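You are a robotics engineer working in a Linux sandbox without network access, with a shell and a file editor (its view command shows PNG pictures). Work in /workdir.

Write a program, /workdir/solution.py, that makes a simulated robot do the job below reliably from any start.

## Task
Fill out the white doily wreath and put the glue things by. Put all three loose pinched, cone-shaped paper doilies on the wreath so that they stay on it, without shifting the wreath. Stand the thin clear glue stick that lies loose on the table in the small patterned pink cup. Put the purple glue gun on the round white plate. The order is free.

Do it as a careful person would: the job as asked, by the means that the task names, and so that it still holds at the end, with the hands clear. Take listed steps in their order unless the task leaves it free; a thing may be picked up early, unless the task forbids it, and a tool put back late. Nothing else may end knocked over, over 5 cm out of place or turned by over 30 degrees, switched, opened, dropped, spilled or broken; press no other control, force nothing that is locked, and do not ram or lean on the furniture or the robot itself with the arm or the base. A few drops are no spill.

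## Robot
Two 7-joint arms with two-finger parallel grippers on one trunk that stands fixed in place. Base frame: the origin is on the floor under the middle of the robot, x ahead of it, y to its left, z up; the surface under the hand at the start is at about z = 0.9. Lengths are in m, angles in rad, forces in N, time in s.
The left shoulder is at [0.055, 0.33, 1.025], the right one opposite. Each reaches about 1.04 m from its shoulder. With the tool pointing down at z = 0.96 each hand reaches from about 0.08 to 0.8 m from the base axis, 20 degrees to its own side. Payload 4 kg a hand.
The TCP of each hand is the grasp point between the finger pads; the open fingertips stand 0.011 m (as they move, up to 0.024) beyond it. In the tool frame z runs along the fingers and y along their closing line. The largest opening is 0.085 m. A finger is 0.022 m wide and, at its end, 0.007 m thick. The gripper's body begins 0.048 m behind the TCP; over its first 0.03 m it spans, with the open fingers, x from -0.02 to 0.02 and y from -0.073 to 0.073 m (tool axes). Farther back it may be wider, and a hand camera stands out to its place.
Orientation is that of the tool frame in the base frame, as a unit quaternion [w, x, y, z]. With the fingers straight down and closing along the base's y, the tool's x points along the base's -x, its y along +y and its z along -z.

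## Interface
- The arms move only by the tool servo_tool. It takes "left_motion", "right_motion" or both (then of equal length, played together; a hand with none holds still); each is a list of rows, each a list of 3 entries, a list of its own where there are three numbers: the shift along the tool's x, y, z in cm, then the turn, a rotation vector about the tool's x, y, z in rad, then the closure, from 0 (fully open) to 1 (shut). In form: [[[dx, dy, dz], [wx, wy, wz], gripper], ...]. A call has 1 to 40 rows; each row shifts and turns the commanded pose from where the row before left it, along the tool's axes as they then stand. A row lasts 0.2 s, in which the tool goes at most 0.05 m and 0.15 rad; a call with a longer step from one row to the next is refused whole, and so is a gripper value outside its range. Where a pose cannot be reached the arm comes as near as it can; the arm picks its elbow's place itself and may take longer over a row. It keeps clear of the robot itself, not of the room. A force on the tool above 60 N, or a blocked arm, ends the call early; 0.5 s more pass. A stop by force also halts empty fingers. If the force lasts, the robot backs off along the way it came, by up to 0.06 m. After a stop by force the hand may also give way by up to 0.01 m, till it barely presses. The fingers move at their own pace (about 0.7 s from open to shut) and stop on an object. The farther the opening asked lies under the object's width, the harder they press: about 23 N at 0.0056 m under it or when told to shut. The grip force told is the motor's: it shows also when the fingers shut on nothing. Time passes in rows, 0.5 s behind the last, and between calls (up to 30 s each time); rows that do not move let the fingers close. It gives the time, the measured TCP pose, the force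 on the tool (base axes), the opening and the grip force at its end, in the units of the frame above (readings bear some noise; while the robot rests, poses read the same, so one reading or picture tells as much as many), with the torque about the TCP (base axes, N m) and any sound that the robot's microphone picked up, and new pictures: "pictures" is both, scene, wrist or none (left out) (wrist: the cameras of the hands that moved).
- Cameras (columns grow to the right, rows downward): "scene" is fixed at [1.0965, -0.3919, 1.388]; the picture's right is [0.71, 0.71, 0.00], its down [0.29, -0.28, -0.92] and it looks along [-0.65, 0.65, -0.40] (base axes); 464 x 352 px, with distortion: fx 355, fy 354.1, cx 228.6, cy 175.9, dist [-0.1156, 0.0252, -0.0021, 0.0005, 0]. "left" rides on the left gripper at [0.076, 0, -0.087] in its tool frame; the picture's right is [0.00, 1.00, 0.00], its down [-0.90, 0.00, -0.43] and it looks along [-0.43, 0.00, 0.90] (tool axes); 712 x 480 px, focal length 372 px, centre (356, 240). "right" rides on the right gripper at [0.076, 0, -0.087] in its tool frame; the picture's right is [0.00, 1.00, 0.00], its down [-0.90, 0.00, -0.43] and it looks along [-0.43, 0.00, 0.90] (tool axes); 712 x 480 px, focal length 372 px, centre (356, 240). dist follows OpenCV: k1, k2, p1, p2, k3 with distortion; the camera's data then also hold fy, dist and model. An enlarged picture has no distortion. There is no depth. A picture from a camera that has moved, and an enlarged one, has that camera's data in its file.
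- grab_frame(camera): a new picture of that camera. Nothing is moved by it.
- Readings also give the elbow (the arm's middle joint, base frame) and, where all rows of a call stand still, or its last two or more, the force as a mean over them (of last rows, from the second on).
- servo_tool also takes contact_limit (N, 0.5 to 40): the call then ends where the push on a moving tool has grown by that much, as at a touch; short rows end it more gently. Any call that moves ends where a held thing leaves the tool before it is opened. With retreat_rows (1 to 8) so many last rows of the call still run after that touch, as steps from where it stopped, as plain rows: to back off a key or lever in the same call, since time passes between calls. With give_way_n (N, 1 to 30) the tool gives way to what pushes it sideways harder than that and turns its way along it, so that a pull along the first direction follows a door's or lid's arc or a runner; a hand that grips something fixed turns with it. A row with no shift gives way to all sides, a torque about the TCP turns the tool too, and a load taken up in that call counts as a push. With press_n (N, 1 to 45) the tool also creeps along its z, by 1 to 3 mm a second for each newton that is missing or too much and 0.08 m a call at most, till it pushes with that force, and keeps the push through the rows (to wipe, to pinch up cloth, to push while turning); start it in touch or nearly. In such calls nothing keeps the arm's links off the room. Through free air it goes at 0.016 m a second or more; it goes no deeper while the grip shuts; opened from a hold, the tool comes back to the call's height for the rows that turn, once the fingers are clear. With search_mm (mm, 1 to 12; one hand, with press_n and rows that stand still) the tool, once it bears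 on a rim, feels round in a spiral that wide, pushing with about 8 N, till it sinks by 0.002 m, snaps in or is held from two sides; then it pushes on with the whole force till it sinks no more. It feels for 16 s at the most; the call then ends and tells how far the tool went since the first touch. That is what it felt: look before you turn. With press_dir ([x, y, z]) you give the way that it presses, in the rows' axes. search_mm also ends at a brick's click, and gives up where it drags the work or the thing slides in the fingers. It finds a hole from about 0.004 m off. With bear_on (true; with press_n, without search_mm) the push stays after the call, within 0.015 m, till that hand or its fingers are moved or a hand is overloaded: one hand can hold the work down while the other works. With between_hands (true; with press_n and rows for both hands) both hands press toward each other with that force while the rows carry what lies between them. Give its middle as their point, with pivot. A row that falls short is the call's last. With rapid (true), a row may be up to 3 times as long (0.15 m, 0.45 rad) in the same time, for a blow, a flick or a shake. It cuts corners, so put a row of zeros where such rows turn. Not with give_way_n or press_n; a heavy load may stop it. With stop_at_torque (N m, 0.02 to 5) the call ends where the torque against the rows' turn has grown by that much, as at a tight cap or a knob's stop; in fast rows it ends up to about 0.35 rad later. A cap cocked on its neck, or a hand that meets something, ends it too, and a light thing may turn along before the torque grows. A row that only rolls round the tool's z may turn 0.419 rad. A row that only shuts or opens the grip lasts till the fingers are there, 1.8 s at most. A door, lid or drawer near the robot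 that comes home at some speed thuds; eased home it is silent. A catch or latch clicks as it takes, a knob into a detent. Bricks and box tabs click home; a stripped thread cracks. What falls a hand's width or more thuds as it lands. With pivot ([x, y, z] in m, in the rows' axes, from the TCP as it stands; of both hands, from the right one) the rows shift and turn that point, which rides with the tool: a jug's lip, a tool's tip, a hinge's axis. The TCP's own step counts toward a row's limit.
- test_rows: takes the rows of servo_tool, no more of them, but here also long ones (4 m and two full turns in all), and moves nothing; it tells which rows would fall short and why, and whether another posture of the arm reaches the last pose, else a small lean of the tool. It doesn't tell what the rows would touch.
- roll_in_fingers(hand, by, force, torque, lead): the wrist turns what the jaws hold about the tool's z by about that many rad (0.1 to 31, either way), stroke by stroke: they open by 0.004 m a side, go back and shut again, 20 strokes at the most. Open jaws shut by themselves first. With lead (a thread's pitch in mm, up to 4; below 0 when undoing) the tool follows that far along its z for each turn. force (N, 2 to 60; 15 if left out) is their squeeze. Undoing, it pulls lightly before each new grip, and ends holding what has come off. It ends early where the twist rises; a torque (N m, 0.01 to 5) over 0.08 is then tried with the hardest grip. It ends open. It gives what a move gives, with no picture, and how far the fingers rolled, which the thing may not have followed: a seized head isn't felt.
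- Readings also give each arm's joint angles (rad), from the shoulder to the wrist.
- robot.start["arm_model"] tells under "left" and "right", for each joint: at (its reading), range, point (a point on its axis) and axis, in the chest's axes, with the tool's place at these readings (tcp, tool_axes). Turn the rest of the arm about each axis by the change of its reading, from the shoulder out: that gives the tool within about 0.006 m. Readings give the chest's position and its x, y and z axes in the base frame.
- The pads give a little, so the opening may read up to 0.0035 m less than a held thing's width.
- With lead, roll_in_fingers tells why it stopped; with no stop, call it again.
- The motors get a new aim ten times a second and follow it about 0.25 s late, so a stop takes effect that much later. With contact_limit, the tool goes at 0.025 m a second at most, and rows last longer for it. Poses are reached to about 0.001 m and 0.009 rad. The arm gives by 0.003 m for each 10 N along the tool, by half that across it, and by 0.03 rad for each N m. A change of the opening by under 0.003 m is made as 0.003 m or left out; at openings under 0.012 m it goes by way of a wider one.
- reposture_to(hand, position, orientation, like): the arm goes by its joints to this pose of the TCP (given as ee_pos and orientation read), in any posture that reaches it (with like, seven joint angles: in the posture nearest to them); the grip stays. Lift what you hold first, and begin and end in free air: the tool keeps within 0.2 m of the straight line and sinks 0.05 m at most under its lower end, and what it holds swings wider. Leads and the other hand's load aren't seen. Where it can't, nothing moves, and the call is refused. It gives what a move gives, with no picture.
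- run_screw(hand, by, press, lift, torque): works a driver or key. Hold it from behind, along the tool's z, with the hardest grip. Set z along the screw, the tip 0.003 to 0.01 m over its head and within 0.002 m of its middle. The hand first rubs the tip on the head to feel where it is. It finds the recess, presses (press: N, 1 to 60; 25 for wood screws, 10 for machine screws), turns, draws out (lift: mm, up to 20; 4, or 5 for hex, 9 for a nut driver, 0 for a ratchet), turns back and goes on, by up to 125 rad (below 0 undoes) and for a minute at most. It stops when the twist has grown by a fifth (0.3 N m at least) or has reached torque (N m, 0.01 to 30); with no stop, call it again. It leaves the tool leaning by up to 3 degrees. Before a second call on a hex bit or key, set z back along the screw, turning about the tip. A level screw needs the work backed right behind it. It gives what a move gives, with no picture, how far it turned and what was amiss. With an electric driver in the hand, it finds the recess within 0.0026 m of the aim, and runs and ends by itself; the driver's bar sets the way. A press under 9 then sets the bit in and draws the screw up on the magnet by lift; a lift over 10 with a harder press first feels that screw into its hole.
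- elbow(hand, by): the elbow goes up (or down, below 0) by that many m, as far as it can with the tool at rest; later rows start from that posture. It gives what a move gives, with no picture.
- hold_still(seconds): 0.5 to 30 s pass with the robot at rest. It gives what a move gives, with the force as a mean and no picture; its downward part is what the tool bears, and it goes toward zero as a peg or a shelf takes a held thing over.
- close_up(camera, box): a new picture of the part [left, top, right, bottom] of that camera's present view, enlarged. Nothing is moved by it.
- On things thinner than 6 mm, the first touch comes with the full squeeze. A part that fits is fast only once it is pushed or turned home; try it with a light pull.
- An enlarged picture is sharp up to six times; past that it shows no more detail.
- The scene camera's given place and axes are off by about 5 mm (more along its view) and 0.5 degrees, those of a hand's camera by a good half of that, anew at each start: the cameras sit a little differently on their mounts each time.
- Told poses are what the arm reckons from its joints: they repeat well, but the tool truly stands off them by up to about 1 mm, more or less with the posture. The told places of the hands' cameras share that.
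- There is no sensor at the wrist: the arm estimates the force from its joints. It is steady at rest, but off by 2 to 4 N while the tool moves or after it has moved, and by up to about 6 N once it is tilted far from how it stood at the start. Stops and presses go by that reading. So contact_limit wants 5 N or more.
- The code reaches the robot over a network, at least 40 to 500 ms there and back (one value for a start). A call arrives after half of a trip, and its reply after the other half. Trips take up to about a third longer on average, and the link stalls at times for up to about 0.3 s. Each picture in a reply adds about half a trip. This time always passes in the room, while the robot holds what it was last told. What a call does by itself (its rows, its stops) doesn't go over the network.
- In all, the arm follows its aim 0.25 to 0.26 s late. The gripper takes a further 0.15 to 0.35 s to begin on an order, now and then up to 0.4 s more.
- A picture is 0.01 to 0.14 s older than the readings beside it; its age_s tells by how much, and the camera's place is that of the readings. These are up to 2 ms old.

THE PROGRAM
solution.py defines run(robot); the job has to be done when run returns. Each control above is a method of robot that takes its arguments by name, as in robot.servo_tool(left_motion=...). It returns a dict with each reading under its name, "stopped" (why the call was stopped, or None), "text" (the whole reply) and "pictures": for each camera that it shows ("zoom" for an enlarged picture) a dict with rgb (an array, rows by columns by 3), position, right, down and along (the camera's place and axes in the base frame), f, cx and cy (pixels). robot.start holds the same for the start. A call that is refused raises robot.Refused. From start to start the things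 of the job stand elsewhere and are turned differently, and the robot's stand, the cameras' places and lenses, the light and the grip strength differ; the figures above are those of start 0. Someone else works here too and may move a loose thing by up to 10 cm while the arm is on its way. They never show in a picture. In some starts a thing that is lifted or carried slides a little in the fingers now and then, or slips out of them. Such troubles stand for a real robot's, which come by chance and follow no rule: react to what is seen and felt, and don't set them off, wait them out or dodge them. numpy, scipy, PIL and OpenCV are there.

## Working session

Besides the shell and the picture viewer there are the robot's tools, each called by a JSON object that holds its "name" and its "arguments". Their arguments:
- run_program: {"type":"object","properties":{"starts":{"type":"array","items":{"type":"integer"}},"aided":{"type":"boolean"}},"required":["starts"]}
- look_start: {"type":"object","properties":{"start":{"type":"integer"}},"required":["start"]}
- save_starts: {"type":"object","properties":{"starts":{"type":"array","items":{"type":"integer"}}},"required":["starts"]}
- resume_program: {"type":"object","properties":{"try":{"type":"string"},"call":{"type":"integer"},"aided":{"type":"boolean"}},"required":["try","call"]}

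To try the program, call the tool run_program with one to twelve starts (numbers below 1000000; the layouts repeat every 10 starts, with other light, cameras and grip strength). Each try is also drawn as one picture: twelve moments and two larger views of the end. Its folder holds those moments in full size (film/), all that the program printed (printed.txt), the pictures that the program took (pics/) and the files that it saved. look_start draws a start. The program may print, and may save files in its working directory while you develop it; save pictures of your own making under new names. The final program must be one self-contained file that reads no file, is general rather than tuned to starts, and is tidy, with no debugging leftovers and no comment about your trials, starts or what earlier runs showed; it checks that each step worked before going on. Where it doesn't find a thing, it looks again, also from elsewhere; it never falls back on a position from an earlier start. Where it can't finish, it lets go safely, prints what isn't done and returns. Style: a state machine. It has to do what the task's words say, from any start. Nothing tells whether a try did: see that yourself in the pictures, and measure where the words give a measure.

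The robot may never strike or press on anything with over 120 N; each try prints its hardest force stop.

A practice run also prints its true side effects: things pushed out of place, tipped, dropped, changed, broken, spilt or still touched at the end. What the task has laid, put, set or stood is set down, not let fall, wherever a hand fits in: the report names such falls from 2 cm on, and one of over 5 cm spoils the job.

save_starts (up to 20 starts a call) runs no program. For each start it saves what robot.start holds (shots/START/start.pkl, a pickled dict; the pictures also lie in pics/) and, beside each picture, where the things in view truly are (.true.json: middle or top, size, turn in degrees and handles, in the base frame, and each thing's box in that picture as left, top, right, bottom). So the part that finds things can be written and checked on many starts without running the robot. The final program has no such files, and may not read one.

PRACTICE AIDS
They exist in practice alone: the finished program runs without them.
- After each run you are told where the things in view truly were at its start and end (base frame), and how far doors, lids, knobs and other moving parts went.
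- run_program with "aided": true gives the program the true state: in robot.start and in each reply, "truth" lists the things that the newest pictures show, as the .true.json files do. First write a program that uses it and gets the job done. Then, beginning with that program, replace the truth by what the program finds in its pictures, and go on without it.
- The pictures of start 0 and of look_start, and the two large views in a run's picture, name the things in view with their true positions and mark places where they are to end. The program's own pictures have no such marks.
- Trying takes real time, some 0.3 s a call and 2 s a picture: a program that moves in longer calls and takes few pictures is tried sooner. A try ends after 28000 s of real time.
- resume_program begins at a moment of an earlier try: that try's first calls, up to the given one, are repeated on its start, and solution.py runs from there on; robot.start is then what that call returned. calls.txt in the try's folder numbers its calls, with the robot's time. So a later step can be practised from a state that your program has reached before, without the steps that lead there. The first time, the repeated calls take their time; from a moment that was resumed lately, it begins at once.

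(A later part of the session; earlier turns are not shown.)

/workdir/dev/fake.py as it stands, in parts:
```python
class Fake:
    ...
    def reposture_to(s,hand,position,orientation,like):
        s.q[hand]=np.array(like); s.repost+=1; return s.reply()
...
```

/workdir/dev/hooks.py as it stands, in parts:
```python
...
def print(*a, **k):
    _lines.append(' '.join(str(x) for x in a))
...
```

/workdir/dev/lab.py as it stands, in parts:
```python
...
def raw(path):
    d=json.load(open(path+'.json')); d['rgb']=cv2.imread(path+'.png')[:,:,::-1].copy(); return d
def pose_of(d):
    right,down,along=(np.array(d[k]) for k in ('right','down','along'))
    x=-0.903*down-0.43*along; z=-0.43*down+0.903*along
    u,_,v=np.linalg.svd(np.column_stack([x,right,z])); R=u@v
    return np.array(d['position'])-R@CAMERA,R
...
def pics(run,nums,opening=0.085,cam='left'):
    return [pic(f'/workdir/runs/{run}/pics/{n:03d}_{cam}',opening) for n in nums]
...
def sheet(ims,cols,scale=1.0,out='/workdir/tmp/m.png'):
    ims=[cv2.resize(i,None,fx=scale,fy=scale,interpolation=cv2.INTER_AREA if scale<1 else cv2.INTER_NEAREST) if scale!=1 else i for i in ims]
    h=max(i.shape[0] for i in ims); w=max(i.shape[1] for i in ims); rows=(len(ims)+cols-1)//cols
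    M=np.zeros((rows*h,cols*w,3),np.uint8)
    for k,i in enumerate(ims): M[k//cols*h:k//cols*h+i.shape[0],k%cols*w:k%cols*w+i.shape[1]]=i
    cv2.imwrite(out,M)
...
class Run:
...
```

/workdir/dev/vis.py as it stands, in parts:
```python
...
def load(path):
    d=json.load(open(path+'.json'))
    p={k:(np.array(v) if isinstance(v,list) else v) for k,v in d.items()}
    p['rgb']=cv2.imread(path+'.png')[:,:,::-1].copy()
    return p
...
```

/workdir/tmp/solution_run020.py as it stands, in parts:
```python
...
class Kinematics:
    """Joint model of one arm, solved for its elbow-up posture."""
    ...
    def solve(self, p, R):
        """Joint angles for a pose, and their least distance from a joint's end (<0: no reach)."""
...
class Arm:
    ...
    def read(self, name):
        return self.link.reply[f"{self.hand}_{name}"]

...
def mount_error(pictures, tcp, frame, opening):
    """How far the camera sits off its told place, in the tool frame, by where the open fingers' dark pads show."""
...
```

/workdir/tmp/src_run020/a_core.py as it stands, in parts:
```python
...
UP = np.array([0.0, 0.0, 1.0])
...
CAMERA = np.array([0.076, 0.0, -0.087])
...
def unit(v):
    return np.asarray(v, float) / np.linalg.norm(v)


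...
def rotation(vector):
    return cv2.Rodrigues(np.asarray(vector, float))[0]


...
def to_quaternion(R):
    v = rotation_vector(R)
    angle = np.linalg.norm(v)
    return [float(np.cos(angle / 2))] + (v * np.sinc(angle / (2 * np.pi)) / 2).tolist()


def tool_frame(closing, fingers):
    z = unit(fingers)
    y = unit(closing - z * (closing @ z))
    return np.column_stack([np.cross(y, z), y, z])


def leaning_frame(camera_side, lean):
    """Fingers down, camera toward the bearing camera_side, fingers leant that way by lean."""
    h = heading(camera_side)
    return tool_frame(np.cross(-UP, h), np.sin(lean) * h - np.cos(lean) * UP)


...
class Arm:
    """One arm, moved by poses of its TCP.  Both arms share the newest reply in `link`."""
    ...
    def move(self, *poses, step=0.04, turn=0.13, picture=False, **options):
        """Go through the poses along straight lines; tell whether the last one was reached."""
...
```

```bash
cd /workdir && cat > tmp/b1.py <<'EOF'
exec(open('/workdir/dev/lab.py').read())
model=Kinematics(Run('018_start38').calls[0][2],'left')
for run,lo,hi in (('021_start76',78,166),('021_start78',70,175)):
    print(run)
    for f in sorted(glob.glob(f'/workdir/runs/{run}/pics/*_left.json')):
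        n=int(os.path.basename(f)[:3])
        if lo<=n<=hi:
            d=json.load(open(f)); p,R=pose_of(d)
            if p[2]<1.16:
                q,m=model.solve(p,R)
                print(n,np.round(p,3),'z',np.round(R[:,2],2),'x',np.round(R[:,0],2),np.round(q,2),round(m,2))
print(model.range)
EOF
python3 tmp/b1.py
```

```text
021_start76
80 [0.635 0.071 1.085] z [ 0.23 -0.11 -0.97] x [ 0.87 -0.42  0.26] [ 0.42  0.6   0.    0.94 -0.01  1.35  0.04] 0.69
82 [0.615 0.107 1.087] z [ 0.23 -0.12 -0.97] x [ 0.87 -0.42  0.26] [ 0.37  0.51  0.    1.08 -0.03  1.29  0.09] 0.75
83 [0.574 0.106 1.085] z [ 0.23 -0.11 -0.97] x [ 0.87 -0.42  0.25] [ 0.4   0.41  0.    1.24 -0.01  1.23  0.05] 0.81
84 [0.555 0.07  1.086] z [ 0.23 -0.12 -0.97] x [ 0.87 -0.42  0.26] [ 0.48  0.4   0.    1.25  0.    1.22 -0.03] 0.82
85 [0.575 0.037 1.086] z [ 0.23 -0.11 -0.97] x [ 0.87 -0.42  0.25] [ 0.53  0.5   0.    1.1   0.02  1.28 -0.08] 0.76
86 [0.615 0.038 1.085] z [ 0.23 -0.11 -0.97] x [ 0.87 -0.42  0.25] [ 0.49  0.59  0.    0.95  0.01  1.35 -0.04] 0.69
87 [0.642 0.055 1.022] z [ 0.07 -0.26 -0.96] x [ 0.96  0.26 -0.  ] [ 0.33  0.73  0.    0.9  -0.23  1.37 -0.57] 0.67
89 [0.645 0.041 0.968] z [ 0.06 -0.25 -0.97] x [ 0.97  0.26 -0.  ] [ 0.36  0.78  0.    0.98 -0.22  1.25 -0.57] 0.8
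92 [0.64  0.458 1.136] z [ 0.16 -0.24 -0.96] x [0.84 0.54 0.  ] [-0.37  0.68  0.    0.64 -0.29  1.75 -0.27] 0.29
103 [ 0.605 -0.024  1.087] z [ 0.21 -0.15 -0.97] x [ 0.79 -0.55  0.26] [ 0.57  0.66  0.    0.83 -0.02  1.4   0.05] 0.64
105 [0.584 0.012 1.087] z [ 0.21 -0.15 -0.97] x [ 0.79 -0.56  0.26] [ 0.53  0.55  0.    1.02 -0.03  1.32  0.09] 0.72
106 [0.543 0.011 1.085] z [ 0.21 -0.15 -0.97] x [ 0.79 -0.56  0.26] [ 0.58  0.45  0.    1.18 -0.01  1.25  0.04] 0.8
107 [ 0.524 -0.024  1.086] z [ 0.2  -0.14 -0.97] x [ 0.79 -0.55  0.25] [ 0.66  0.48  0.    1.14  0.01  1.28 -0.05] 0.76
108 [ 0.544 -0.058  1.086] z [ 0.21 -0.15 -0.97] x [ 0.79 -0.56  0.26] [ 0.68  0.57  0.    0.99  0.02  1.33 -0.07] 0.72
109 [ 0.584 -0.058  1.086] z [ 0.21 -0.15 -0.97] x [ 0.79 -0.56  0.26] [ 0.64  0.66  0.    0.82  0.    1.4  -0.01] 0.64
110 [ 0.572 -0.068  1.01 ] z [ 0.43  0.25 -0.87] x [ 0.5  -0.86  0.  ] [0.89 0.78 0.   0.93 0.52 1.37 0.06] 0.67
112 [ 0.595 -0.053  0.963] z [ 0.43  0.26 -0.86] x [ 0.5  -0.86 -0.  ] [0.85 0.82 0.   1.01 0.55 1.25 0.03] 0.79
117 [0.643 0.491 1.12 ] z [ 0.53 -0.08 -0.85] x [-0.17 -0.99 -0.02] [-0.42  0.36  0.    1.33 -0.35  0.99  2.29] 0.77
127 [0.725 0.076 1.074] z [ 0.39 -0.16 -0.91] x [ 0.84 -0.34  0.42] [ 0.36  0.69  0.    0.87 -0.01  1.15  0.03] 0.83
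128 [0.706 0.111 1.076] z [ 0.39 -0.16 -0.91] x [ 0.84 -0.35  0.42] [ 0.31  0.6   0.    1.01 -0.03  1.09  0.09] 0.95
129 [0.666 0.11  1.074] z [ 0.39 -0.16 -0.91] x [ 0.84 -0.34  0.42] [ 0.33  0.5   0.    1.19 -0.04  1.02  0.07] 1.03
131 [0.646 0.076 1.075] z [ 0.39 -0.15 -0.91] x [ 0.84 -0.34  0.42] [ 0.41  0.49  0.    1.21  0.02  1.01 -0.03] 1.03
132 [0.666 0.041 1.075] z [ 0.38 -0.16 -0.91] x [ 0.84 -0.35  0.42] [ 0.45  0.58  0.    1.06  0.03  1.07 -0.07] 0.97
133 [0.706 0.043 1.074] z [ 0.39 -0.16 -0.91] x [ 0.84 -0.34  0.42] [ 0.42  0.67  0.    0.9   0.02  1.14 -0.04] 0.86
134 [0.757 0.083 1.012] z [ 0.35 -0.36 -0.87] x [-0.61  0.61 -0.5 ] [ 0.23  0.77  0.    0.95 -0.32  0.99 -2.46] 0.59
135 [0.775 0.065 0.965] z [ 0.35 -0.35 -0.87] x [-0.62  0.61 -0.5 ] [ 0.25  0.86  0.    0.93 -0.32  0.92 -2.47] 0.58
139 [0.52  0.435 1.094] z [ 0.45 -0.21 -0.87] x [-0.79  0.36 -0.5 ] [-0.49  0.14  0.    1.69 -0.49  1.04 -2.03] 0.85
150 [0.624 0.397 1.155] z [ 0.25  0.03 -0.97] x [0.96 0.12 0.26] [-0.12  0.44  0.    0.98  0.    1.47 -0.01] 0.58
151 [0.603 0.431 1.157] z [ 0.25  0.03 -0.97] x [0.96 0.12 0.26] [-0.2   0.4   0.    1.04 -0.02  1.45  0.07] 0.59
152 [0.564 0.43  1.156] z [ 0.26  0.03 -0.97] x [0.96 0.12 0.26] [-0.21  0.29  0.    1.19 -0.02  1.4   0.09] 0.65
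153 [0.544 0.397 1.155] z [ 0.26  0.03 -0.97] x [0.96 0.12 0.26] [-0.14  0.23  0.    1.28 -0.01  1.37  0.02] 0.67
154 [0.563 0.363 1.155] z [ 0.25  0.04 -0.97] x [0.96 0.13 0.26] [-0.05  0.27  0.    1.22  0.03  1.39 -0.09] 0.65
155 [0.603 0.363 1.156] z [ 0.25  0.03 -0.97] x [0.96 0.12 0.26] [-0.05  0.37  0.    1.08  0.02  1.44 -0.08] 0.61
158 [0.637 0.409 1.123] z [ 0.35 -0.09 -0.93] x [-0.48  0.84 -0.26] [-0.23  0.41  0.    1.16 -0.18  1.25 -1.87] 0.79
021_start78
72 [0.259 0.046 1.116] z [ 0.14 -0.22 -0.97] x [ 0.5  -0.83  0.26] [ 0.94 -0.11  0.    1.77 -0.02  1.22  0.1 ] 0.76
73 [0.225 0.067 1.115] z [ 0.13 -0.23 -0.97] x [ 0.5  -0.83  0.26] [ 0.99 -0.2   0.    1.85 -0.02  1.23  0.04] 0.68
74 [0.224 0.026 1.116] z [ 0.14 -0.22 -0.97] x [ 0.49 -0.83  0.26] [ 1.09 -0.11  0.    1.77  0.02  1.22 -0.06] 0.76
80 [0.638 0.072 1.086] z [ 0.24 -0.11 -0.97] x [ 0.87 -0.42  0.26] [ 0.42  0.6   0.    0.93 -0.    1.35  0.04] 0.69
81 [0.618 0.106 1.086] z [ 0.23 -0.12 -0.97] x [ 0.87 -0.43  0.26] [ 0.36  0.51  0.    1.08 -0.03  1.29  0.1 ] 0.75
82 [0.578 0.105 1.086] z [ 0.23 -0.11 -0.97] x [ 0.87 -0.43  0.26] [ 0.4   0.42  0.    1.23 -0.01  1.23  0.06] 0.81
83 [0.558 0.07  1.086] z [ 0.23 -0.11 -0.97] x [ 0.87 -0.42  0.25] [ 0.48  0.42  0.    1.23  0.01  1.23 -0.04] 0.81
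85 [0.578 0.036 1.085] z [ 0.23 -0.12 -0.97] x [ 0.87 -0.43  0.26] [ 0.52  0.5   0.    1.11  0.02  1.27 -0.07] 0.77
86 [0.618 0.037 1.087] z [ 0.23 -0.11 -0.97] x [ 0.87 -0.43  0.26] [ 0.48  0.6   0.    0.93  0.01  1.35 -0.03] 0.69
87 [0.637 0.052 1.022] z [ 0.13 -0.22 -0.97] x [0.87 0.5  0.  ] [ 0.37  0.67  0.    1.   -0.17  1.26 -0.85] 0.78
89 [0.644 0.039 0.969] z [ 0.13 -0.23 -0.97] x [ 0.87  0.5  -0.  ] [ 0.38  0.73  0.    1.06 -0.18  1.15 -0.84] 0.9
92 [0.654 0.434 1.14 ] z [ 0.24 -0.27 -0.93] x [ 0.68  0.73 -0.04] [-0.35  0.62  0.    0.75 -0.34  1.62 -0.52] 0.42
107 [ 0.594 -0.005  1.085] z [ 0.21 -0.15 -0.97] x [ 0.8  -0.55  0.26] [ 0.55  0.6   0.    0.94 -0.02  1.35  0.05] 0.69
109 [0.574 0.031 1.086] z [ 0.21 -0.15 -0.97] x [ 0.79 -0.55  0.26] [ 0.51  0.5   0.    1.11 -0.03  1.28  0.1 ] 0.76
110 [0.535 0.03  1.087] z [ 0.21 -0.15 -0.97] x [ 0.8  -0.55  0.26] [ 0.55  0.41  0.    1.24 -0.01  1.23  0.05] 0.81
111 [ 0.514 -0.005  1.085] z [ 0.21 -0.15 -0.97] x [ 0.8  -0.55  0.26] [ 0.64  0.42  0.    1.23  0.01  1.23 -0.04] 0.81
112 [ 0.534 -0.038  1.085] z [ 0.21 -0.15 -0.97] x [ 0.8  -0.55  0.26] [ 0.67  0.51  0.    1.08  0.02  1.29 -0.07] 0.76
113 [ 0.574 -0.039  1.086] z [ 0.21 -0.14 -0.97] x [ 0.8  -0.55  0.25] [ 0.62  0.61  0.    0.92  0.01  1.36 -0.02] 0.68
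114 [ 0.571 -0.068  1.012] z [ 0.44  0.25 -0.86] x [ 0.5  -0.87  0.01] [0.9  0.77 0.   0.95 0.53 1.36 0.05] 0.68
116 [ 0.595 -0.052  0.964] z [ 0.43  0.25 -0.87] x [ 0.5  -0.87 -0.  ] [0.85 0.81 0.   1.02 0.54 1.25 0.04] 0.79
119 [0.637 0.494 1.103] z [ 0.44  0.25 -0.86] x [ 0.5  -0.87 -0.  ] [-0.2   0.34  0.    1.39  0.2   0.91  1.16] 1.13
128 [0.732 0.073 1.075] z [ 0.39 -0.17 -0.91] x [ 0.84 -0.34  0.42] [ 0.35  0.71  0.    0.83 -0.02  1.17  0.04] 0.79
129 [0.713 0.109 1.074] z [ 0.39 -0.16 -0.91] x [ 0.84 -0.35  0.42] [ 0.31  0.62  0.    0.99 -0.04  1.1   0.1 ] 0.94
130 [0.672 0.108 1.075] z [ 0.4  -0.16 -0.9 ] x [ 0.84 -0.35  0.43] [ 0.34  0.51  0.    1.17 -0.02  1.02  0.06] 1.02
131 [0.652 0.074 1.075] z [ 0.39 -0.16 -0.91] x [ 0.84 -0.34  0.42] [ 0.41  0.5   0.    1.19  0.    1.02 -0.02] 1.03
132 [0.672 0.04  1.074] z [ 0.39 -0.16 -0.9 ] x [ 0.84 -0.35  0.43] [ 0.45  0.58  0.    1.06  0.03  1.06 -0.07] 0.98
133 [0.712 0.04  1.075] z [ 0.39 -0.16 -0.91] x [ 0.84 -0.34  0.42] [ 0.42  0.7   0.    0.84  0.01  1.17 -0.04] 0.81
134 [0.763 0.061 1.012] z [ 0.47 -0.29 -0.84] x [-0.43  0.75 -0.5 ] [ 0.31  0.73  0.    1.06 -0.19  0.79 -2.38] 0.68
136 [0.789 0.046 0.966] z [ 0.46 -0.29 -0.84] x [-0.43  0.75 -0.5 ] [ 0.32  0.84  0.    0.99 -0.2   0.76 -2.38] 0.68
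139 [0.505 0.441 1.097] z [ 0.55  0.08 -0.83] x [-0.81  0.3  -0.5 ] [-0.31 -0.03  0.    1.89 -0.14  0.7  -2.47] 0.59
147 [0.64  0.379 1.155] z [ 0.26  0.03 -0.97] x [0.96 0.09 0.26] [-0.08  0.48  0.    0.92  0.    1.49 -0.01] 0.56
149 [0.621 0.413 1.157] z [ 0.26  0.02 -0.97] x [0.96 0.09 0.26] [-0.16  0.43  0.    0.99 -0.02  1.46  0.07] 0.58
150 [0.581 0.413 1.155] z [ 0.25  0.02 -0.97] x [0.96 0.08 0.25] [-0.18  0.33  0.    1.14 -0.03  1.42  0.09] 0.62
151 [0.56  0.379 1.156] z [ 0.26  0.02 -0.97] x [0.96 0.08 0.26] [-0.1   0.26  0.    1.24 -0.    1.38  0.02] 0.66
152 [0.581 0.344 1.156] z [ 0.26  0.02 -0.97] x [0.96 0.08 0.26] [-0.02  0.31  0.    1.17  0.02  1.4  -0.07] 0.64
153 [0.621 0.345 1.156] z [ 0.26  0.02 -0.97] x [0.96 0.08 0.26] [-0.02  0.41  0.    1.01  0.02  1.45 -0.07] 0.59
154 [0.631 0.325 1.034] z [ 0.25  0.26 -0.93] x [0.97 0.   0.26] [ 0.17  0.49  0.    1.32  0.33  1.14 -0.31] 0.9
155 [0.646 0.34  0.983] z [ 0.25  0.26 -0.93] x [0.97 0.   0.26] [ 0.13  0.55  0.    1.38  0.35  1.02 -0.33] 1.03
159 [0.514 0.253 1.084] z [ 0.03  0.36 -0.93] x [0.75 0.61 0.26] [ 0.4   0.42  0.    1.27  0.35  1.58 -1.14] 0.47
172 [0.258 0.332 1.095] z [ 0.26 -0.   -0.97] x [ 0.97 -0.01  0.26] [-0.03 -0.49  0.    2.07 -0.01  1.3   0.03] 0.47
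173 [0.224 0.352 1.096] z [ 0.26 -0.   -0.97] x [ 0.97 -0.01  0.26] [-0.27 -0.57  0.    2.09 -0.07  1.37  0.28] 0.44
175 [0.223 0.311 1.096] z [ 0.26  0.   -0.97] x [ 0.97 -0.01  0.26] [ 0.21 -0.57  0.    2.09  0.06  1.37 -0.21] 0.44
[[-3.0543  3.0543]
 [-2.1991  2.1991]
 [-3.0543  3.0543]
 [ 0.0349  2.5307]
 [-3.0543  3.0543]
 [-2.042   2.042 ]
 [-3.0543  3.0543]]
```

```bash
cd /workdir && cmp solution.py tmp/solution_run020.py && cat > solution.py <<'EOF'
def run(robot):
    s = robot.start
    for k, v in s.items():
        if k not in ("pictures", "arm_model", "truth"):
            print(k, v)
    robot.grab_frame(camera="scene")
    robot.grab_frame(camera="right")
    robot.grab_frame(camera="left")
    print(robot.hold_still(seconds=0.5)["text"])
EOF
```

```text
(no output)
```

{"name": "resume_program", "arguments": {"try": "021_start78", "call": 70}}

```text
start 78: the program ran to its end; ended at 200 s after 4 calls; force stops 0; side effects: cone is still touched; picture: runs/022_start78/film.png
truly, at the start (base frame, m): pinched doily middle [0.633, 0.048, 0.919], its own corners [[0.605, 0.024, 0.962], [0.608, 0.092, 0.921], [0.619, 0.102, 0.906], [0.598, 0.022, 0.954]], 33% lying open; doily wreath middle [0.643, 0.341, 0.958], turned 0.0 degrees; pinched doily middle [0.6, -0.055, 0.922], its own corners [[0.566, -0.006, 0.932], [0.584, -0.1, 0.942], [0.584, -0.108, 0.929], [0.57, -0.009, 0.942]], 24% lying open; pinched doily middle [0.758, 0.048, 0.917], its own corners [[0.787, 0.021, 0.951], [0.717, 0.015, 0.906], [0.706, 0.026, 0.913], [0.799, 0.02, 0.942]], 32% lying open; glue stick middle [0.244, 0.126, 0.903], turned 100.0 degrees; candle cup top [0.258, 0.009, 0.904], turned 60.0 degrees; hot glue gun middle [0.278, 0.328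, 0.92], turned -40.0 degrees; side plate middle [0.43, 0.06, 0.91], turned 0.0 degrees; glue stick in the gun middle [0.275, 0.33, 0.969], slid to 0.0 (shut 0.0, open 0.036); small cup middle [0.258, 0.009, 0.935], turned 60.0 degrees; bare foam ring middle [0.35, -0.24, 0.913], turned 0.0 degrees
truly, at the end (base frame, m): pinched doily middle [0.626, 0.42, 1.092], its own corners [[0.609, 0.393, 1.141], [0.587, 0.452, 1.088], [0.595, 0.463, 1.065], [0.598, 0.39, 1.127]], 30% lying open; doily wreath middle [0.643, 0.341, 0.958], turned 0.0 degrees; pinched doily middle [0.6, -0.055, 0.922], its own corners [[0.566, -0.006, 0.932], [0.584, -0.1, 0.942], [0.584, -0.108, 0.929], [0.57, -0.009, 0.942]], 24% lying open; pinched doily middle [0.758, 0.048, 0.917], its own corners [[0.787, 0.021, 0.951], [0.717, 0.015, 0.906], [0.706, 0.026, 0.913], [0.799, 0.02, 0.942]], 32% lying open; glue stick middle [0.258, 0.001, 0.955], turned -69.0 degrees; candle cup top [0.258, 0.009, 0.904], turned 60.0 degrees; hot glue gun middle [0.278, 0.328, 0.92], turned -40.0 degrees; side plate middle [0.43, 0.06, 0.91], turned 0.0 degrees; spare ribbon middle [0.405, -0.43, 0.9], its own corners [[0.584, -0.454, 0.9], [0.585, -0.416, 0.9], [0.226, -0.406, 0.9], [0.225, -0.444, 0.9]], 100% lying open; glue drip tile middle [0.385, -0.53, 0.903], turned 0.0 degrees; coral ribbon spool middle [0.255, -0.535, 0.913], turned 30.0 degrees; bare foam ring middle [0.35, -0.24, 0.913], turned 0.0 degrees; wooden craft stick middle [0.54, -0.5, 0.901], turned -2.0 degrees; wooden craft stick middle [0.54, -0.527, 0.901], turned 0.0 degrees; jar of pearl beads middle [0.46, -0.65, 0.935], turned 0.0 degrees; wooden craft stick middle [0.54, -0.554, 0.901], turned 2.0 degrees
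truly, parts that move: glue stick in the gun slides from 0 (shut) to 36 (open) mm: 0 at the start, 0 to 0 on the way, 0 at the end
eft_joint angles: [-0.147, 0.639, 0.525, 0.761, -0.672, 1.709, -0.382]
left_elbow: [0.3101, 0.3731, 1.3611]
right_ee_pos: [0.3596, -0.4201, 1.2195]
right_orientation: [-0.058, 0.943, 0.251, 0.21]
right_contact_force: [-3.1, 0.1, -0.9]
right_moment: [-0.43, -0.5, -0.15]
right_grip_width: 0.0853
right_gripper_force: 0.1
right_joint angles: [-0.661, -0.157, 0.031, 1.538, -0.405, 1.6, 1.168]
right_elbow: [0.0051, -0.2941, 1.44]
left joints allow a turn about the tool's z of: [3.665, -2.793]
chest position: [-0.0, -0.0001, 1.0247]
chest axes: [[1.0, 0.0002, 0.0001], [-0.0002, 1.0, 0.0003], [-0.0001, -0.0003, 1.0]]
stops so far: 1
stopped in row 34 (left hand): the arm was blocked; the commanded pose is now the measured one
t 196.3
left_ee_pos [0.6539, 0.4339, 1.1405]
left_orientation [0.172, 0.901, 0.394, 0.056]
left_contact_force [-2.2, -4.2, 5.2]
left_moment [0.51, 0.44, 0.03]
left_grip_width 0.0043
left_gripper_force 26.0
left_joint angles [-0.147, 0.639, 0.525, 0.761, -0.672, 1.709, -0.382]
left_elbow [0.3101, 0.3731, 1.3611]
right_ee_pos [0.3596, -0.4201, 1.2195]
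right_orientation [-0.058, 0.943, 0.251, 0.21]
right_contact_force [-3.1, 0.1, -0.9]
right_moment [-0.43, -0.5, -0.15]
right_grip_width 0.0853
right_gripper_force 0.1
right_joint angles [-0.661, -0.157, 0.031, 1.538, -0.405, 1.6, 1.168]
right_elbow [0.0051, -0.2941, 1.44]
left joints allow a turn about the tool's z of [3.665, -2.793]
chest position [-0.0, -0.0001, 1.0247]
chest axes [[1.0, 0.0002, 0.0001], [-0.0002, 1.0, 0.0003], [-0.0001, -0.0003, 1.0]]
stops so far 1
stopped in row 34 (left hand) the arm was blocked; the commanded pose is now the measured one
t: 199.4
left_ee_pos: [0.654, 0.4339, 1.1406]
left_orientation: [0.171, 0.902, 0.393, 0.056]
left_contact_force: [-1.3, -3.4, 5.4]
left_mean force: [-1.31, -3.33, 5.3]
left_moment: [0.52, 0.44, 0.05]
left_grip_width: 0.0041
left_gripper_force: 26.3
left_joint angles: [-0.145, 0.639, 0.525, 0.761, -0.67, 1.707, -0.38]
left_elbow: [0.3101, 0.3731, 1.3611]
right_ee_pos: [0.3596, -0.4204, 1.2194]
right_orientation: [-0.058, 0.943, 0.252, 0.209]
right_contact_force: [-1.7, -0.4, 0.0]
right_mean force: [-1.68, -0.28, -0.07]
right_moment: [-0.34, -0.12, -0.07]
right_grip_width: 0.0853
right_gripper_force: 0.0
right_joint angles: [-0.661, -0.157, 0.031, 1.538, -0.405, 1.6, 1.169]
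right_elbow: [0.0051, -0.2941, 1.44]
chest position: [-0.0, -0.0001, 1.0247]
chest axes: [[1.0, 0.0, 0.0001], [0.0, 1.0, 0.0002], [-0.0001, -0.0002, 1.0]]
stops so far: 1
```

```bash
cd /workdir && cp tmp/solution_run020.py solution.py && ls runs/022_start78/pics runs/022_start78/film && head -c 900 runs/022_start78/printed.txt; cat > tmp/b2.py <<'EOF'
exec(open('/workdir/dev/lab.py').read())
fs=sorted(glob.glob('/workdir/runs/022_start78/pics/*.png'))
print(fs)
ims=[cv2.imread(f) for f in fs]
ims=[cv2.resize(i,(712,480)) if i.shape[1]!=712 else i for i in ims]
sheet(ims[-4:],2)
EOF
rm -f tmp/m.png; python3 tmp/b2.py
```

```text
runs/022_start78/film:
00_0s.png
01_20s.png
02_40s.png
03_57s.png
04_68s.png
05_82s.png
06_103s.png
07_121s.png
08_143s.png
09_161s.png
10_196s.png
11_200s.png

runs/022_start78/pics:
093_left.json
093_left.png
095_scene.json
095_scene.png
096_right.json
096_right.png
097_left.json
097_left.png
stopped stopped in row 34 (left hand): the arm was blocked; the commanded pose is now the measured one
text t: 196.3
left_ee_pos: [0.6539, 0.4339, 1.1405]
left_orientation: [0.172, 0.901, 0.394, 0.056]
left_contact_force: [-2.2, -4.2, 5.2]
left_moment: [0.51, 0.44, 0.03]
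left_grip_width: 0.0043
left_gripper_force: 26.0
left_joint angles: [-0.147, 0.639, 0.525, 0.761, -0.672, 1.709, -0.382]
left_elbow: [0.3101, 0.3731, 1.3611]
right_ee_pos: [0.3596, -0.4201, 1.2195]
right_orientation: [-0.058, 0.943, 0.251, 0.21]
right_contact_force: [-3.1, 0.1, -0.9]
right_moment: [-0.43, -0.5, -0.15]
right_grip_width: 0.0853
right_gripper_force: 0.1
right_joint angles: [-0.661, -0.157, 0.031, 1.538, -0.405, 1.6, 1.168]
right_elbow: [0.0051, -0.2941, 1.44]
left joints allow a turn about the tool's z of: [3.665, -2.793]
chest position: [-0.0, -0.0001, 1.0247]
chest axes: [[1.0, 0.0002, 0.0001], [-0.0002, ['/workdir/runs/022_start78/pics/093_left.png', '/workdir/runs/022_start78/pics/095_scene.png', '/workdir/runs/022_start78/pics/096_right.png', '/workdir/runs/022_start78/pics/097_left.png']
```

View /workdir/tmp/m.png

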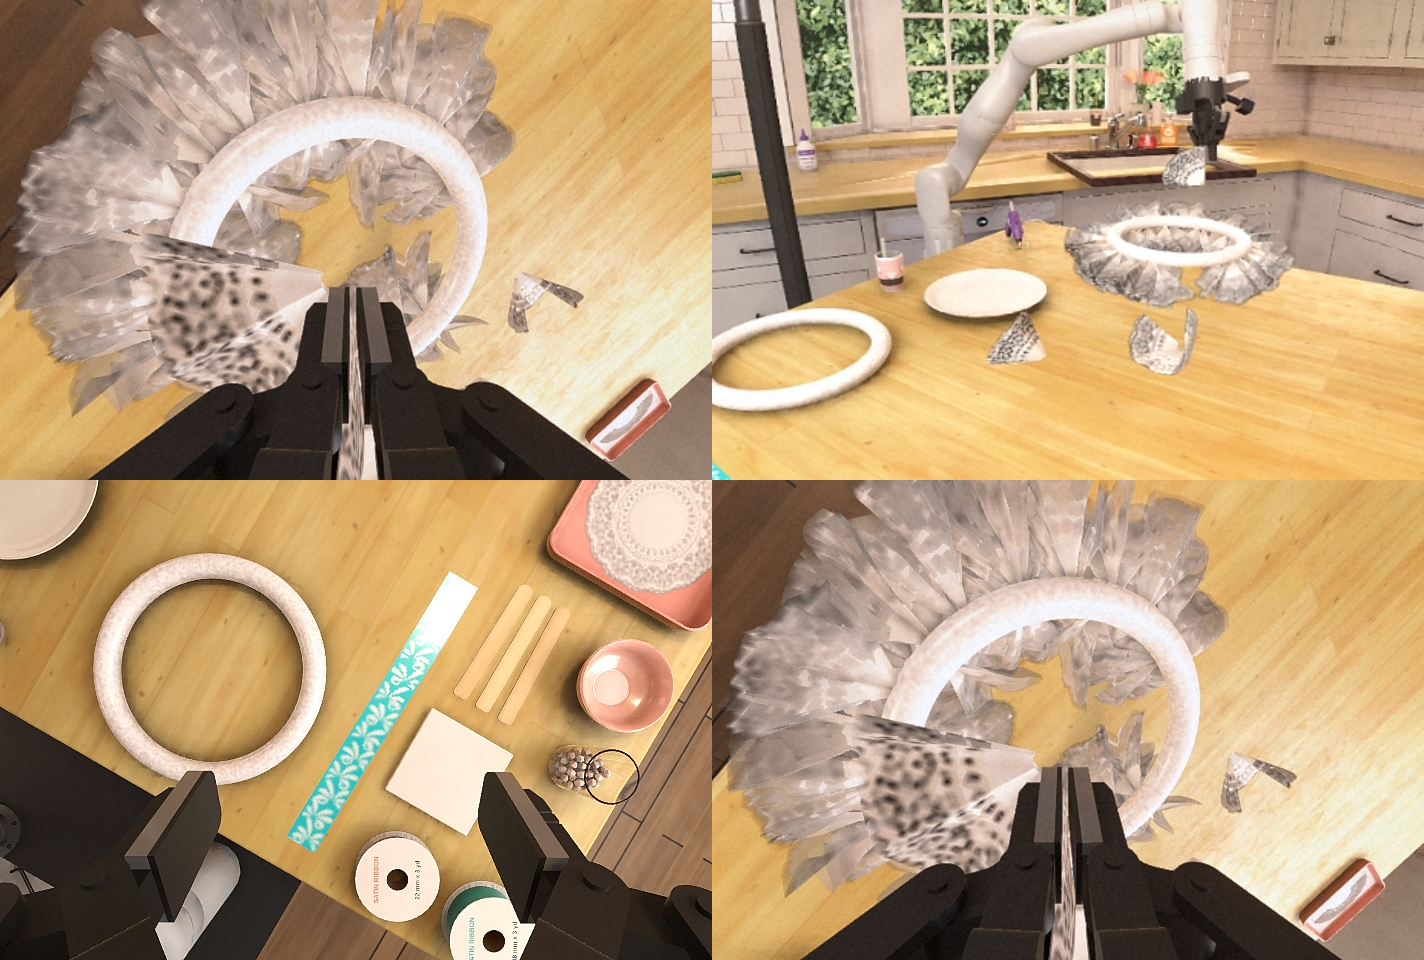

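```bash
cd /workdir && cat src/a_core.py > solution.py && cat >> solution.py <<'EOF'


def run(robot):
    link = SimpleNamespace(robot=robot, reply=robot.start)
    arm, helper = Arm(link, "left"), Arm(link, "right")
    for pos, target in (([0.62, -0.3, 1.3], [0.55, 0.5, 1.5]), ([0.75, -0.05, 1.25], [0.5, 0.55, 1.5])):
        pos, target = np.array(pos), np.array(target)
        d = unit(target - pos)
        R = tool_frame(np.cross(d, UP), d)
        R = R @ rotation([0, 0.444, 0])
        if (R @ CAMERA)[2] < 0:
            R = tool_frame(-np.cross(d, UP), d) @ rotation([0, 0.444, 0])
        try:
            link.reply = robot.reposture_to(hand="right", position=pos.tolist(), orientation=to_quaternion(R))
        except robot.Refused as e:
            print("refused", e)
        robot.grab_frame(camera="right")
EOF
```

```text
(no output)
```

{"name": "resume_program", "arguments": {"try": "021_start78", "call": 70}}

```text
start 78: the program ran to its end; ended at 199 s after 4 calls; force stops 0; side effects: cone is still touched; picture: runs/023_start78/film.png
truly, at the start (base frame, m): pinched doily middle [0.633, 0.048, 0.919], its own corners [[0.605, 0.024, 0.962], [0.608, 0.092, 0.921], [0.619, 0.102, 0.906], [0.598, 0.022, 0.954]], 33% lying open; doily wreath middle [0.643, 0.341, 0.958], turned 0.0 degrees; pinched doily middle [0.6, -0.055, 0.922], its own corners [[0.566, -0.006, 0.932], [0.584, -0.1, 0.942], [0.584, -0.108, 0.929], [0.57, -0.009, 0.942]], 24% lying open; pinched doily middle [0.758, 0.048, 0.917], its own corners [[0.787, 0.021, 0.951], [0.717, 0.015, 0.906], [0.706, 0.026, 0.913], [0.799, 0.02, 0.942]], 32% lying open; glue stick middle [0.244, 0.126, 0.903], turned 100.0 degrees; candle cup top [0.258, 0.009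, 0.904], turned 60.0 degrees; hot glue gun middle [0.278, 0.328, 0.92], turned -40.0 degrees; side plate middle [0.43, 0.06, 0.91], turned 0.0 degrees; glue stick in the gun middle [0.275, 0.33, 0.969], slid to 0.0 (shut 0.0, open 0.036); small cup middle [0.258, 0.009, 0.935], turned 60.0 degrees; bare foam ring middle [0.35, -0.24, 0.913], turned 0.0 degrees
truly, at the end (base frame, m): pinched doily middle [0.626, 0.42, 1.092], its own corners [[0.609, 0.393, 1.141], [0.587, 0.452, 1.088], [0.595, 0.463, 1.065], [0.597, 0.39, 1.127]], 30% lying open; doily wreath middle [0.643, 0.341, 0.958], turned 0.0 degrees; pinched doily middle [0.6, -0.055, 0.922], its own corners [[0.566, -0.006, 0.932], [0.584, -0.1, 0.942], [0.584, -0.108, 0.929], [0.57, -0.009, 0.942]], 24% lying open; pinched doily middle [0.758, 0.048, 0.917], its own corners [[0.787, 0.021, 0.951], [0.717, 0.015, 0.906], [0.706, 0.026, 0.913], [0.799, 0.02, 0.942]], 32% lying open; glue stick middle [0.258, 0.001, 0.955], turned -69.0 degrees; candle cup top [0.258, 0.009, 0.904], turned 60.0 degrees; hot glue gun middle [0.278, 0.328, 0.92], turned -40.0 degrees; side plate middle [0.43, 0.06, 0.91], turned 0.0 degrees; spare ribbon middle [0.405, -0.43, 0.9], its own corners [[0.584, -0.454, 0.9], [0.585, -0.416, 0.9], [0.226, -0.406, 0.9], [0.225, -0.444, 0.9]], 100% lying open; glue drip tile middle [0.385, -0.53, 0.903], turned 0.0 degrees; coral ribbon spool middle [0.255, -0.535, 0.913], turned 30.0 degrees; bare foam ring middle [0.35, -0.24, 0.913], turned 0.0 degrees; wooden craft stick middle [0.54, -0.5, 0.901], turned -2.0 degrees; wooden craft stick middle [0.54, -0.527, 0.901], turned 0.0 degrees; jar of pearl beads middle [0.46, -0.65, 0.935], turned 0.0 degrees; wooden craft stick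 middle [0.54, -0.554, 0.901], turned 2.0 degrees
truly, parts that move: glue stick in the gun slides from 0 (shut) to 36 (open) mm: 0 at the start, 0 to 0 on the way, 0 at the end
refused it found no way there; nothing moved
refused it found no way there; nothing moved
```

```bash
cd /workdir && cp tmp/solution_run020.py solution.py && d=$(ls -d runs/023*) && cat $d/printed.txt && cat > tmp/b2.py <<EOF
exec(open('/workdir/dev/lab.py').read())
fs=sorted(glob.glob('/workdir/$d/pics/*right.png'))
print(fs)
ims=[cv2.imread(f) for f in fs]
sheet(ims[-2:],2)
EOF
rm -f tmp/m.png; python3 tmp/b2.py
```

```text
refused it found no way there; nothing moved
refused it found no way there; nothing moved
['/workdir/runs/023_start78/pics/096_right.png', '/workdir/runs/023_start78/pics/098_right.png']
```

View /workdir/tmp/m.png

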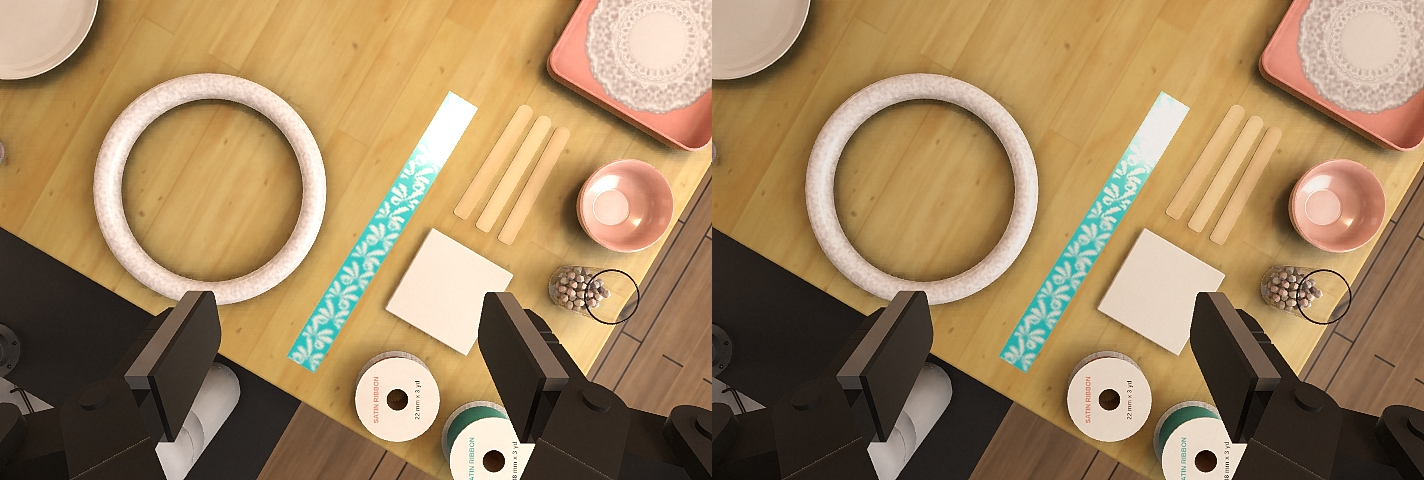

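```bash
cd /workdir && cat src/a_core.py > solution.py && cat >> solution.py <<'EOF'


def run(robot):
    link = SimpleNamespace(robot=robot, reply=robot.start)
    arm, helper = Arm(link, "left"), Arm(link, "right")
    for pos, b, lean in (([0.6, -0.25, 1.32], 70, 70), ([0.66, -0.15, 1.4], 85, 105)):
        print(helper.move((np.array(pos), leaning_frame(np.radians(b), np.radians(lean)))), helper.stopped, helper.position)
        robot.grab_frame(camera="right")
    p, R = arm.pose
    print("left", arm.position, arm.joints, arm.read("contact_force"))
    R1 = tool_frame(R[:, 1], np.array([0.2, -0.17, -0.966]))
    for k in range(6):
        arm.move((arm.position + [0, 0.01, 0.003], arm.frame))
        print(k, arm.position, arm.joints, arm.read("contact_force"), arm.read("moment"), arm.stopped)
    robot.grab_frame(camera="right")
EOF
```

```text
(no output)
```

{"name": "resume_program", "arguments": {"try": "021_start78", "call": 70}}

```text
start 78: the program ran to its end; ended at 209 s after 11 calls; force stops 0; side effects: none; picture: runs/024_start78/film.png
truly, at the start (base frame, m): pinched doily middle [0.633, 0.048, 0.919], its own corners [[0.605, 0.024, 0.962], [0.608, 0.092, 0.921], [0.619, 0.102, 0.906], [0.598, 0.022, 0.954]], 33% lying open; doily wreath middle [0.643, 0.341, 0.958], turned 0.0 degrees; pinched doily middle [0.6, -0.055, 0.922], its own corners [[0.566, -0.006, 0.932], [0.584, -0.1, 0.942], [0.584, -0.108, 0.929], [0.57, -0.009, 0.942]], 24% lying open; pinched doily middle [0.758, 0.048, 0.917], its own corners [[0.787, 0.021, 0.951], [0.717, 0.015, 0.906], [0.706, 0.026, 0.913], [0.799, 0.02, 0.942]], 32% lying open; glue stick middle [0.244, 0.126, 0.903], turned 100.0 degrees; candle cup top [0.258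, 0.009, 0.904], turned 60.0 degrees; hot glue gun middle [0.278, 0.328, 0.92], turned -40.0 degrees; side plate middle [0.43, 0.06, 0.91], turned 0.0 degrees; glue stick in the gun middle [0.275, 0.33, 0.969], slid to 0.0 (shut 0.0, open 0.036); small cup middle [0.258, 0.009, 0.935], turned 60.0 degrees; bare foam ring middle [0.35, -0.24, 0.913], turned 0.0 degrees
truly, at the end (base frame, m): pinched doily middle [0.634, 0.404, 0.981], its own corners [[0.598, 0.366, 0.96], [0.613, 0.408, 1.026], [0.628, 0.423, 1.035], [0.591, 0.377, 0.961]], 29% lying open; doily wreath middle [0.643, 0.341, 0.958], turned 0.0 degrees; pinched doily middle [0.6, -0.055, 0.922], its own corners [[0.566, -0.006, 0.932], [0.584, -0.1, 0.942], [0.584, -0.108, 0.929], [0.57, -0.009, 0.942]], 24% lying open; pinched doily middle [0.758, 0.048, 0.917], its own corners [[0.787, 0.021, 0.951], [0.717, 0.015, 0.906], [0.706, 0.026, 0.913], [0.799, 0.02, 0.942]], 32% lying open; glue stick middle [0.258, 0.001, 0.955], turned -69.0 degrees; candle cup top [0.258, 0.009, 0.904], turned 60.0 degrees; hot glue gun middle [0.278, 0.328, 0.92], turned -40.0 degrees; side plate middle [0.43, 0.06, 0.91], turned 0.0 degrees
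truly, parts that move: glue stick in the gun slides from 0 (shut) to 36 (open) mm: 0 at the start, 0 to 0 on the way, 0 at the end
True None [ 0.5999 -0.2487  1.3209]
True None [ 0.6608 -0.1521  1.4001]
left [0.6546 0.4361 1.1387] [-0.152  0.63   0.522  0.792 -0.684  1.682 -0.365] [-0.7, 0.8, 0.8]
0 [0.6549 0.446  1.1417] [-0.178  0.641  0.518  0.761 -0.691  1.703 -0.36 ] [-2.2, 0.3, 0.4] [-0.1, -0.39, 0.1] None
1 [0.6551 0.4556 1.1443] [-0.206  0.656  0.513  0.721 -0.698  1.728 -0.358] [-2.1, -0.3, 0.2] [-0.02, -0.31, 0.19] None
2 [0.6545 0.4661 1.1478] [-0.234  0.67   0.51   0.684 -0.707  1.752 -0.356] [0.7, 1.5, 0.2] [-0.19, 0.09, -0.14] None
3 [0.6545 0.4757 1.1507] [-0.262  0.688  0.504  0.639 -0.716  1.778 -0.358] [-0.9, 0.3, 0.7] [0.03, -0.15, 0.1] None
4 [0.6545 0.4856 1.1538] [-0.291  0.705  0.499  0.59  -0.726  1.806 -0.361] [-0.6, -0.5, 1.3] [0.11, -0.02, 0.16] None
5 [0.6548 0.496  1.1563] [-0.321  0.728  0.492  0.536 -0.737  1.836 -0.367] [-0.5, 0.0, 0.6] [-0.03, -0.13, 0.1] None
```

```bash
cd /workdir && cp tmp/solution_run020.py solution.py && d=$(ls -d runs/024*) && cat $d/printed.txt && cat > tmp/b2.py <<EOF
exec(open('/workdir/dev/lab.py').read())
fs=sorted(glob.glob('/workdir/$d/pics/*right.png'))
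print(fs)
ims=[cv2.imread(f) for f in fs]
sheet(ims[-3:],2)
EOF
rm -f tmp/m.png; python3 tmp/b2.py
```

```text
True None [ 0.5999 -0.2487  1.3209]
True None [ 0.6608 -0.1521  1.4001]
left [0.6546 0.4361 1.1387] [-0.152  0.63   0.522  0.792 -0.684  1.682 -0.365] [-0.7, 0.8, 0.8]
0 [0.6549 0.446  1.1417] [-0.178  0.641  0.518  0.761 -0.691  1.703 -0.36 ] [-2.2, 0.3, 0.4] [-0.1, -0.39, 0.1] None
1 [0.6551 0.4556 1.1443] [-0.206  0.656  0.513  0.721 -0.698  1.728 -0.358] [-2.1, -0.3, 0.2] [-0.02, -0.31, 0.19] None
2 [0.6545 0.4661 1.1478] [-0.234  0.67   0.51   0.684 -0.707  1.752 -0.356] [0.7, 1.5, 0.2] [-0.19, 0.09, -0.14] None
3 [0.6545 0.4757 1.1507] [-0.262  0.688  0.504  0.639 -0.716  1.778 -0.358] [-0.9, 0.3, 0.7] [0.03, -0.15, 0.1] None
4 [0.6545 0.4856 1.1538] [-0.291  0.705  0.499  0.59  -0.726  1.806 -0.361] [-0.6, -0.5, 1.3] [0.11, -0.02, 0.16] None
5 [0.6548 0.496  1.1563] [-0.321  0.728  0.492  0.536 -0.737  1.836 -0.367] [-0.5, 0.0, 0.6] [-0.03, -0.13, 0.1] None
['/workdir/runs/024_start78/pics/097_right.png', '/workdir/runs/024_start78/pics/099_right.png', '/workdir/runs/024_start78/pics/106_right.png']
```

View /workdir/tmp/m.png

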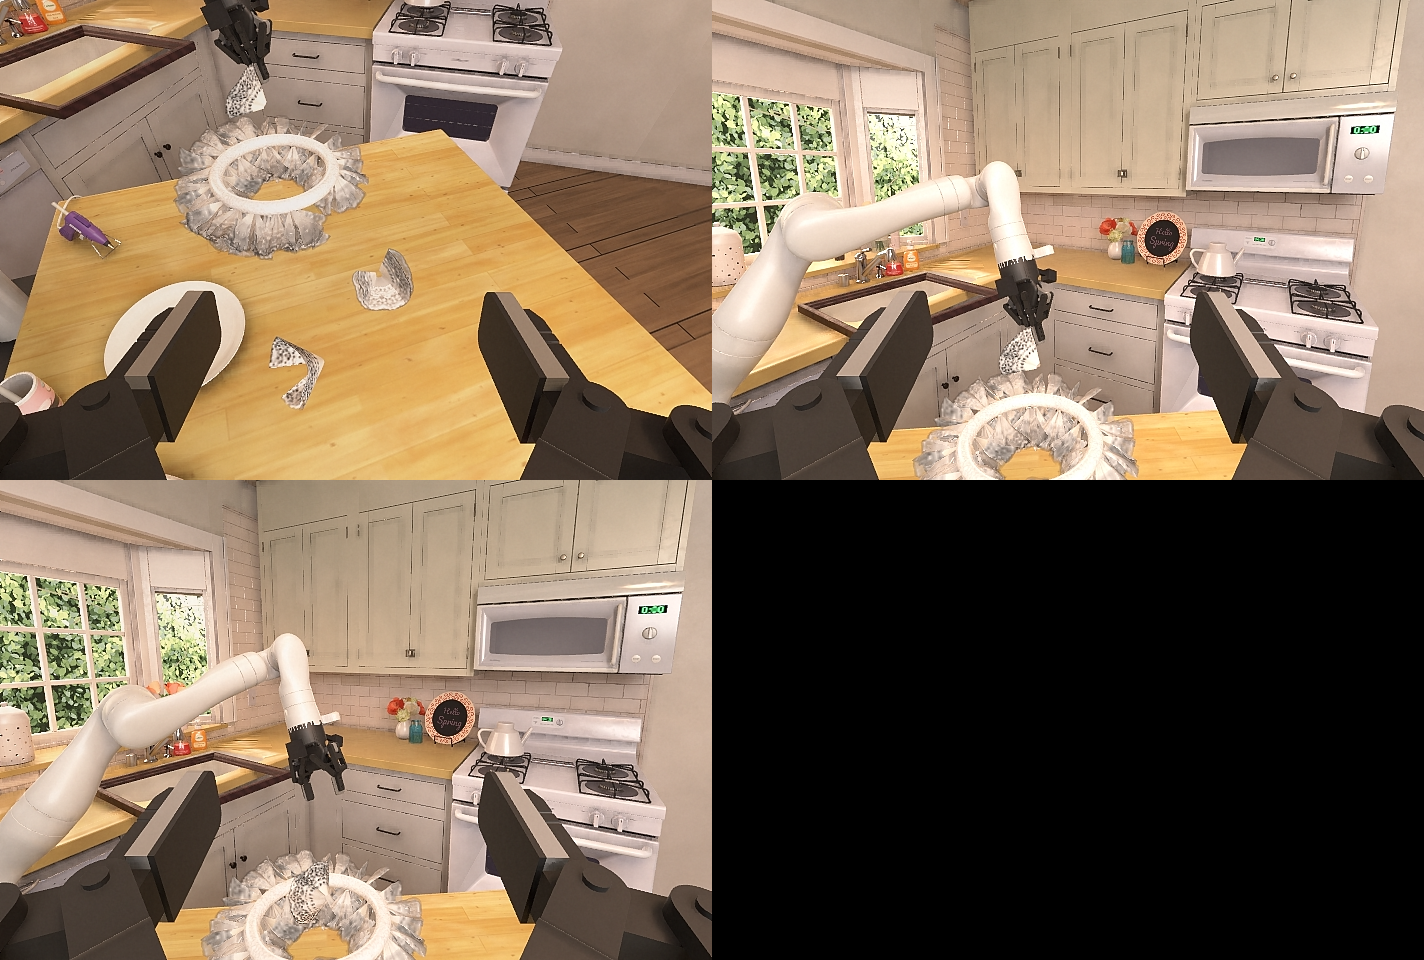

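```bash
cd /workdir && ls runs/021_start78/pics | grep png | tr '\n' ' ' | sed 's/_left.png//g' && echo && cat > tmp/b3.py <<'EOF'
exec(open('/workdir/dev/lab.py').read())
model=Kinematics(Run('018_start38').calls[0][2],'left')
R='021_start78'
d=raw(f'/workdir/runs/{R}/pics/006_left'); mount=mount_error(pics(R,(4,5,6)),*pose_of(d),0.085); print(mount)
nums=sorted(int(os.path.basename(f)[:3]) for f in glob.glob(f'/workdir/runs/{R}/pics/*_left.png'))
print(nums)
for n in nums:
    if n<95:
        p,F=pose_of(raw(f'/workdir/runs/{R}/pics/{n:03d}_left')); print(n,np.round(p,3),end='; ')
EOF
python3 tmp/b3.py
```

```text
000 000_right.png 000_scene.png 004 005 006 007 009 010 011 013 014 015 017 018 019 021 022 023 027 042 043 045 046 048 049 050 054 060_right.png 063_right.png 072 073 074 076 077 078 080 081 082 083 085 086 087 089 092 104 105 106 107 109 110 111 112 113 114 116 119 124 125 126 128 129 130 131 132 133 134 136 139 144 145 146 147 149 150 151 152 153 154 155 159 166 167 168 169 170 171 172 173 175 176 178 180 185 186 187 188 189 190 191 192 194 195 196 197 
[0.0028 0.0002 0.0051]
[0, 4, 5, 6, 7, 9, 10, 11, 13, 14, 15, 17, 18, 19, 21, 22, 23, 27, 42, 43, 45, 46, 48, 49, 50, 54, 72, 73, 74, 76, 77, 78, 80, 81, 82, 83, 85, 86, 87, 89, 92, 104, 105, 106, 107, 109, 110, 111, 112, 113, 114, 116, 119, 124, 125, 126, 128, 129, 130, 131, 132, 133, 134, 136, 139, 144, 145, 146, 147, 149, 150, 151, 152, 153, 154, 155, 159, 166, 167, 168, 169, 170, 171, 172, 173, 175, 176, 178, 180, 185, 186, 187, 188, 189, 190, 191, 192, 194, 195, 196, 197]
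0 [0.287 0.242 1.246]; 4 [0.567 0.199 1.262]; 5 [0.533 0.218 1.263]; 6 [0.532 0.179 1.262]; 7 [0.567 0.199 1.262]; 9 [0.532 0.218 1.263]; 10 [0.533 0.179 1.263]; 11 [0.257 0.198 1.235]; 13 [0.224 0.217 1.236]; 14 [0.222 0.178 1.236]; 15 [0.26  0.047 1.116]; 17 [0.226 0.067 1.115]; 18 [0.226 0.025 1.116]; 19 [0.236 0.16  1.096]; 21 [0.203 0.181 1.096]; 22 [0.202 0.14  1.096]; 23 [0.246 0.121 0.963]; 27 [0.246 0.12  0.924]; 42 [0.26  0.046 1.116]; 43 [0.224 0.068 1.116]; 45 [0.225 0.027 1.116]; 46 [0.249 0.154 1.096]; 48 [0.215 0.173 1.095]; 49 [0.215 0.133 1.096]; 50 [0.285 0.156 0.964]; 54 [0.283 0.155 0.925]; 72 [0.259 0.046 1.116]; 73 [0.225 0.067 1.115]; 74 [0.224 0.026 1.116]; 76 [0.467 0.339 1.332]; 77 [0.431 0.358 1.332]; 78 [0.43  0.318 1.332]; 80 [0.638 0.072 1.086]; 81 [0.618 0.106 1.086]; 82 [0.578 0.105 1.086]; 83 [0.558 0.07  1.086]; 85 [0.578 0.036 1.085]; 86 [0.618 0.037 1.087]; 87 [0.637 0.052 1.022]; 89 [0.644 0.039 0.969]; 92 [0.654 0.434 1.14 ]; 
```

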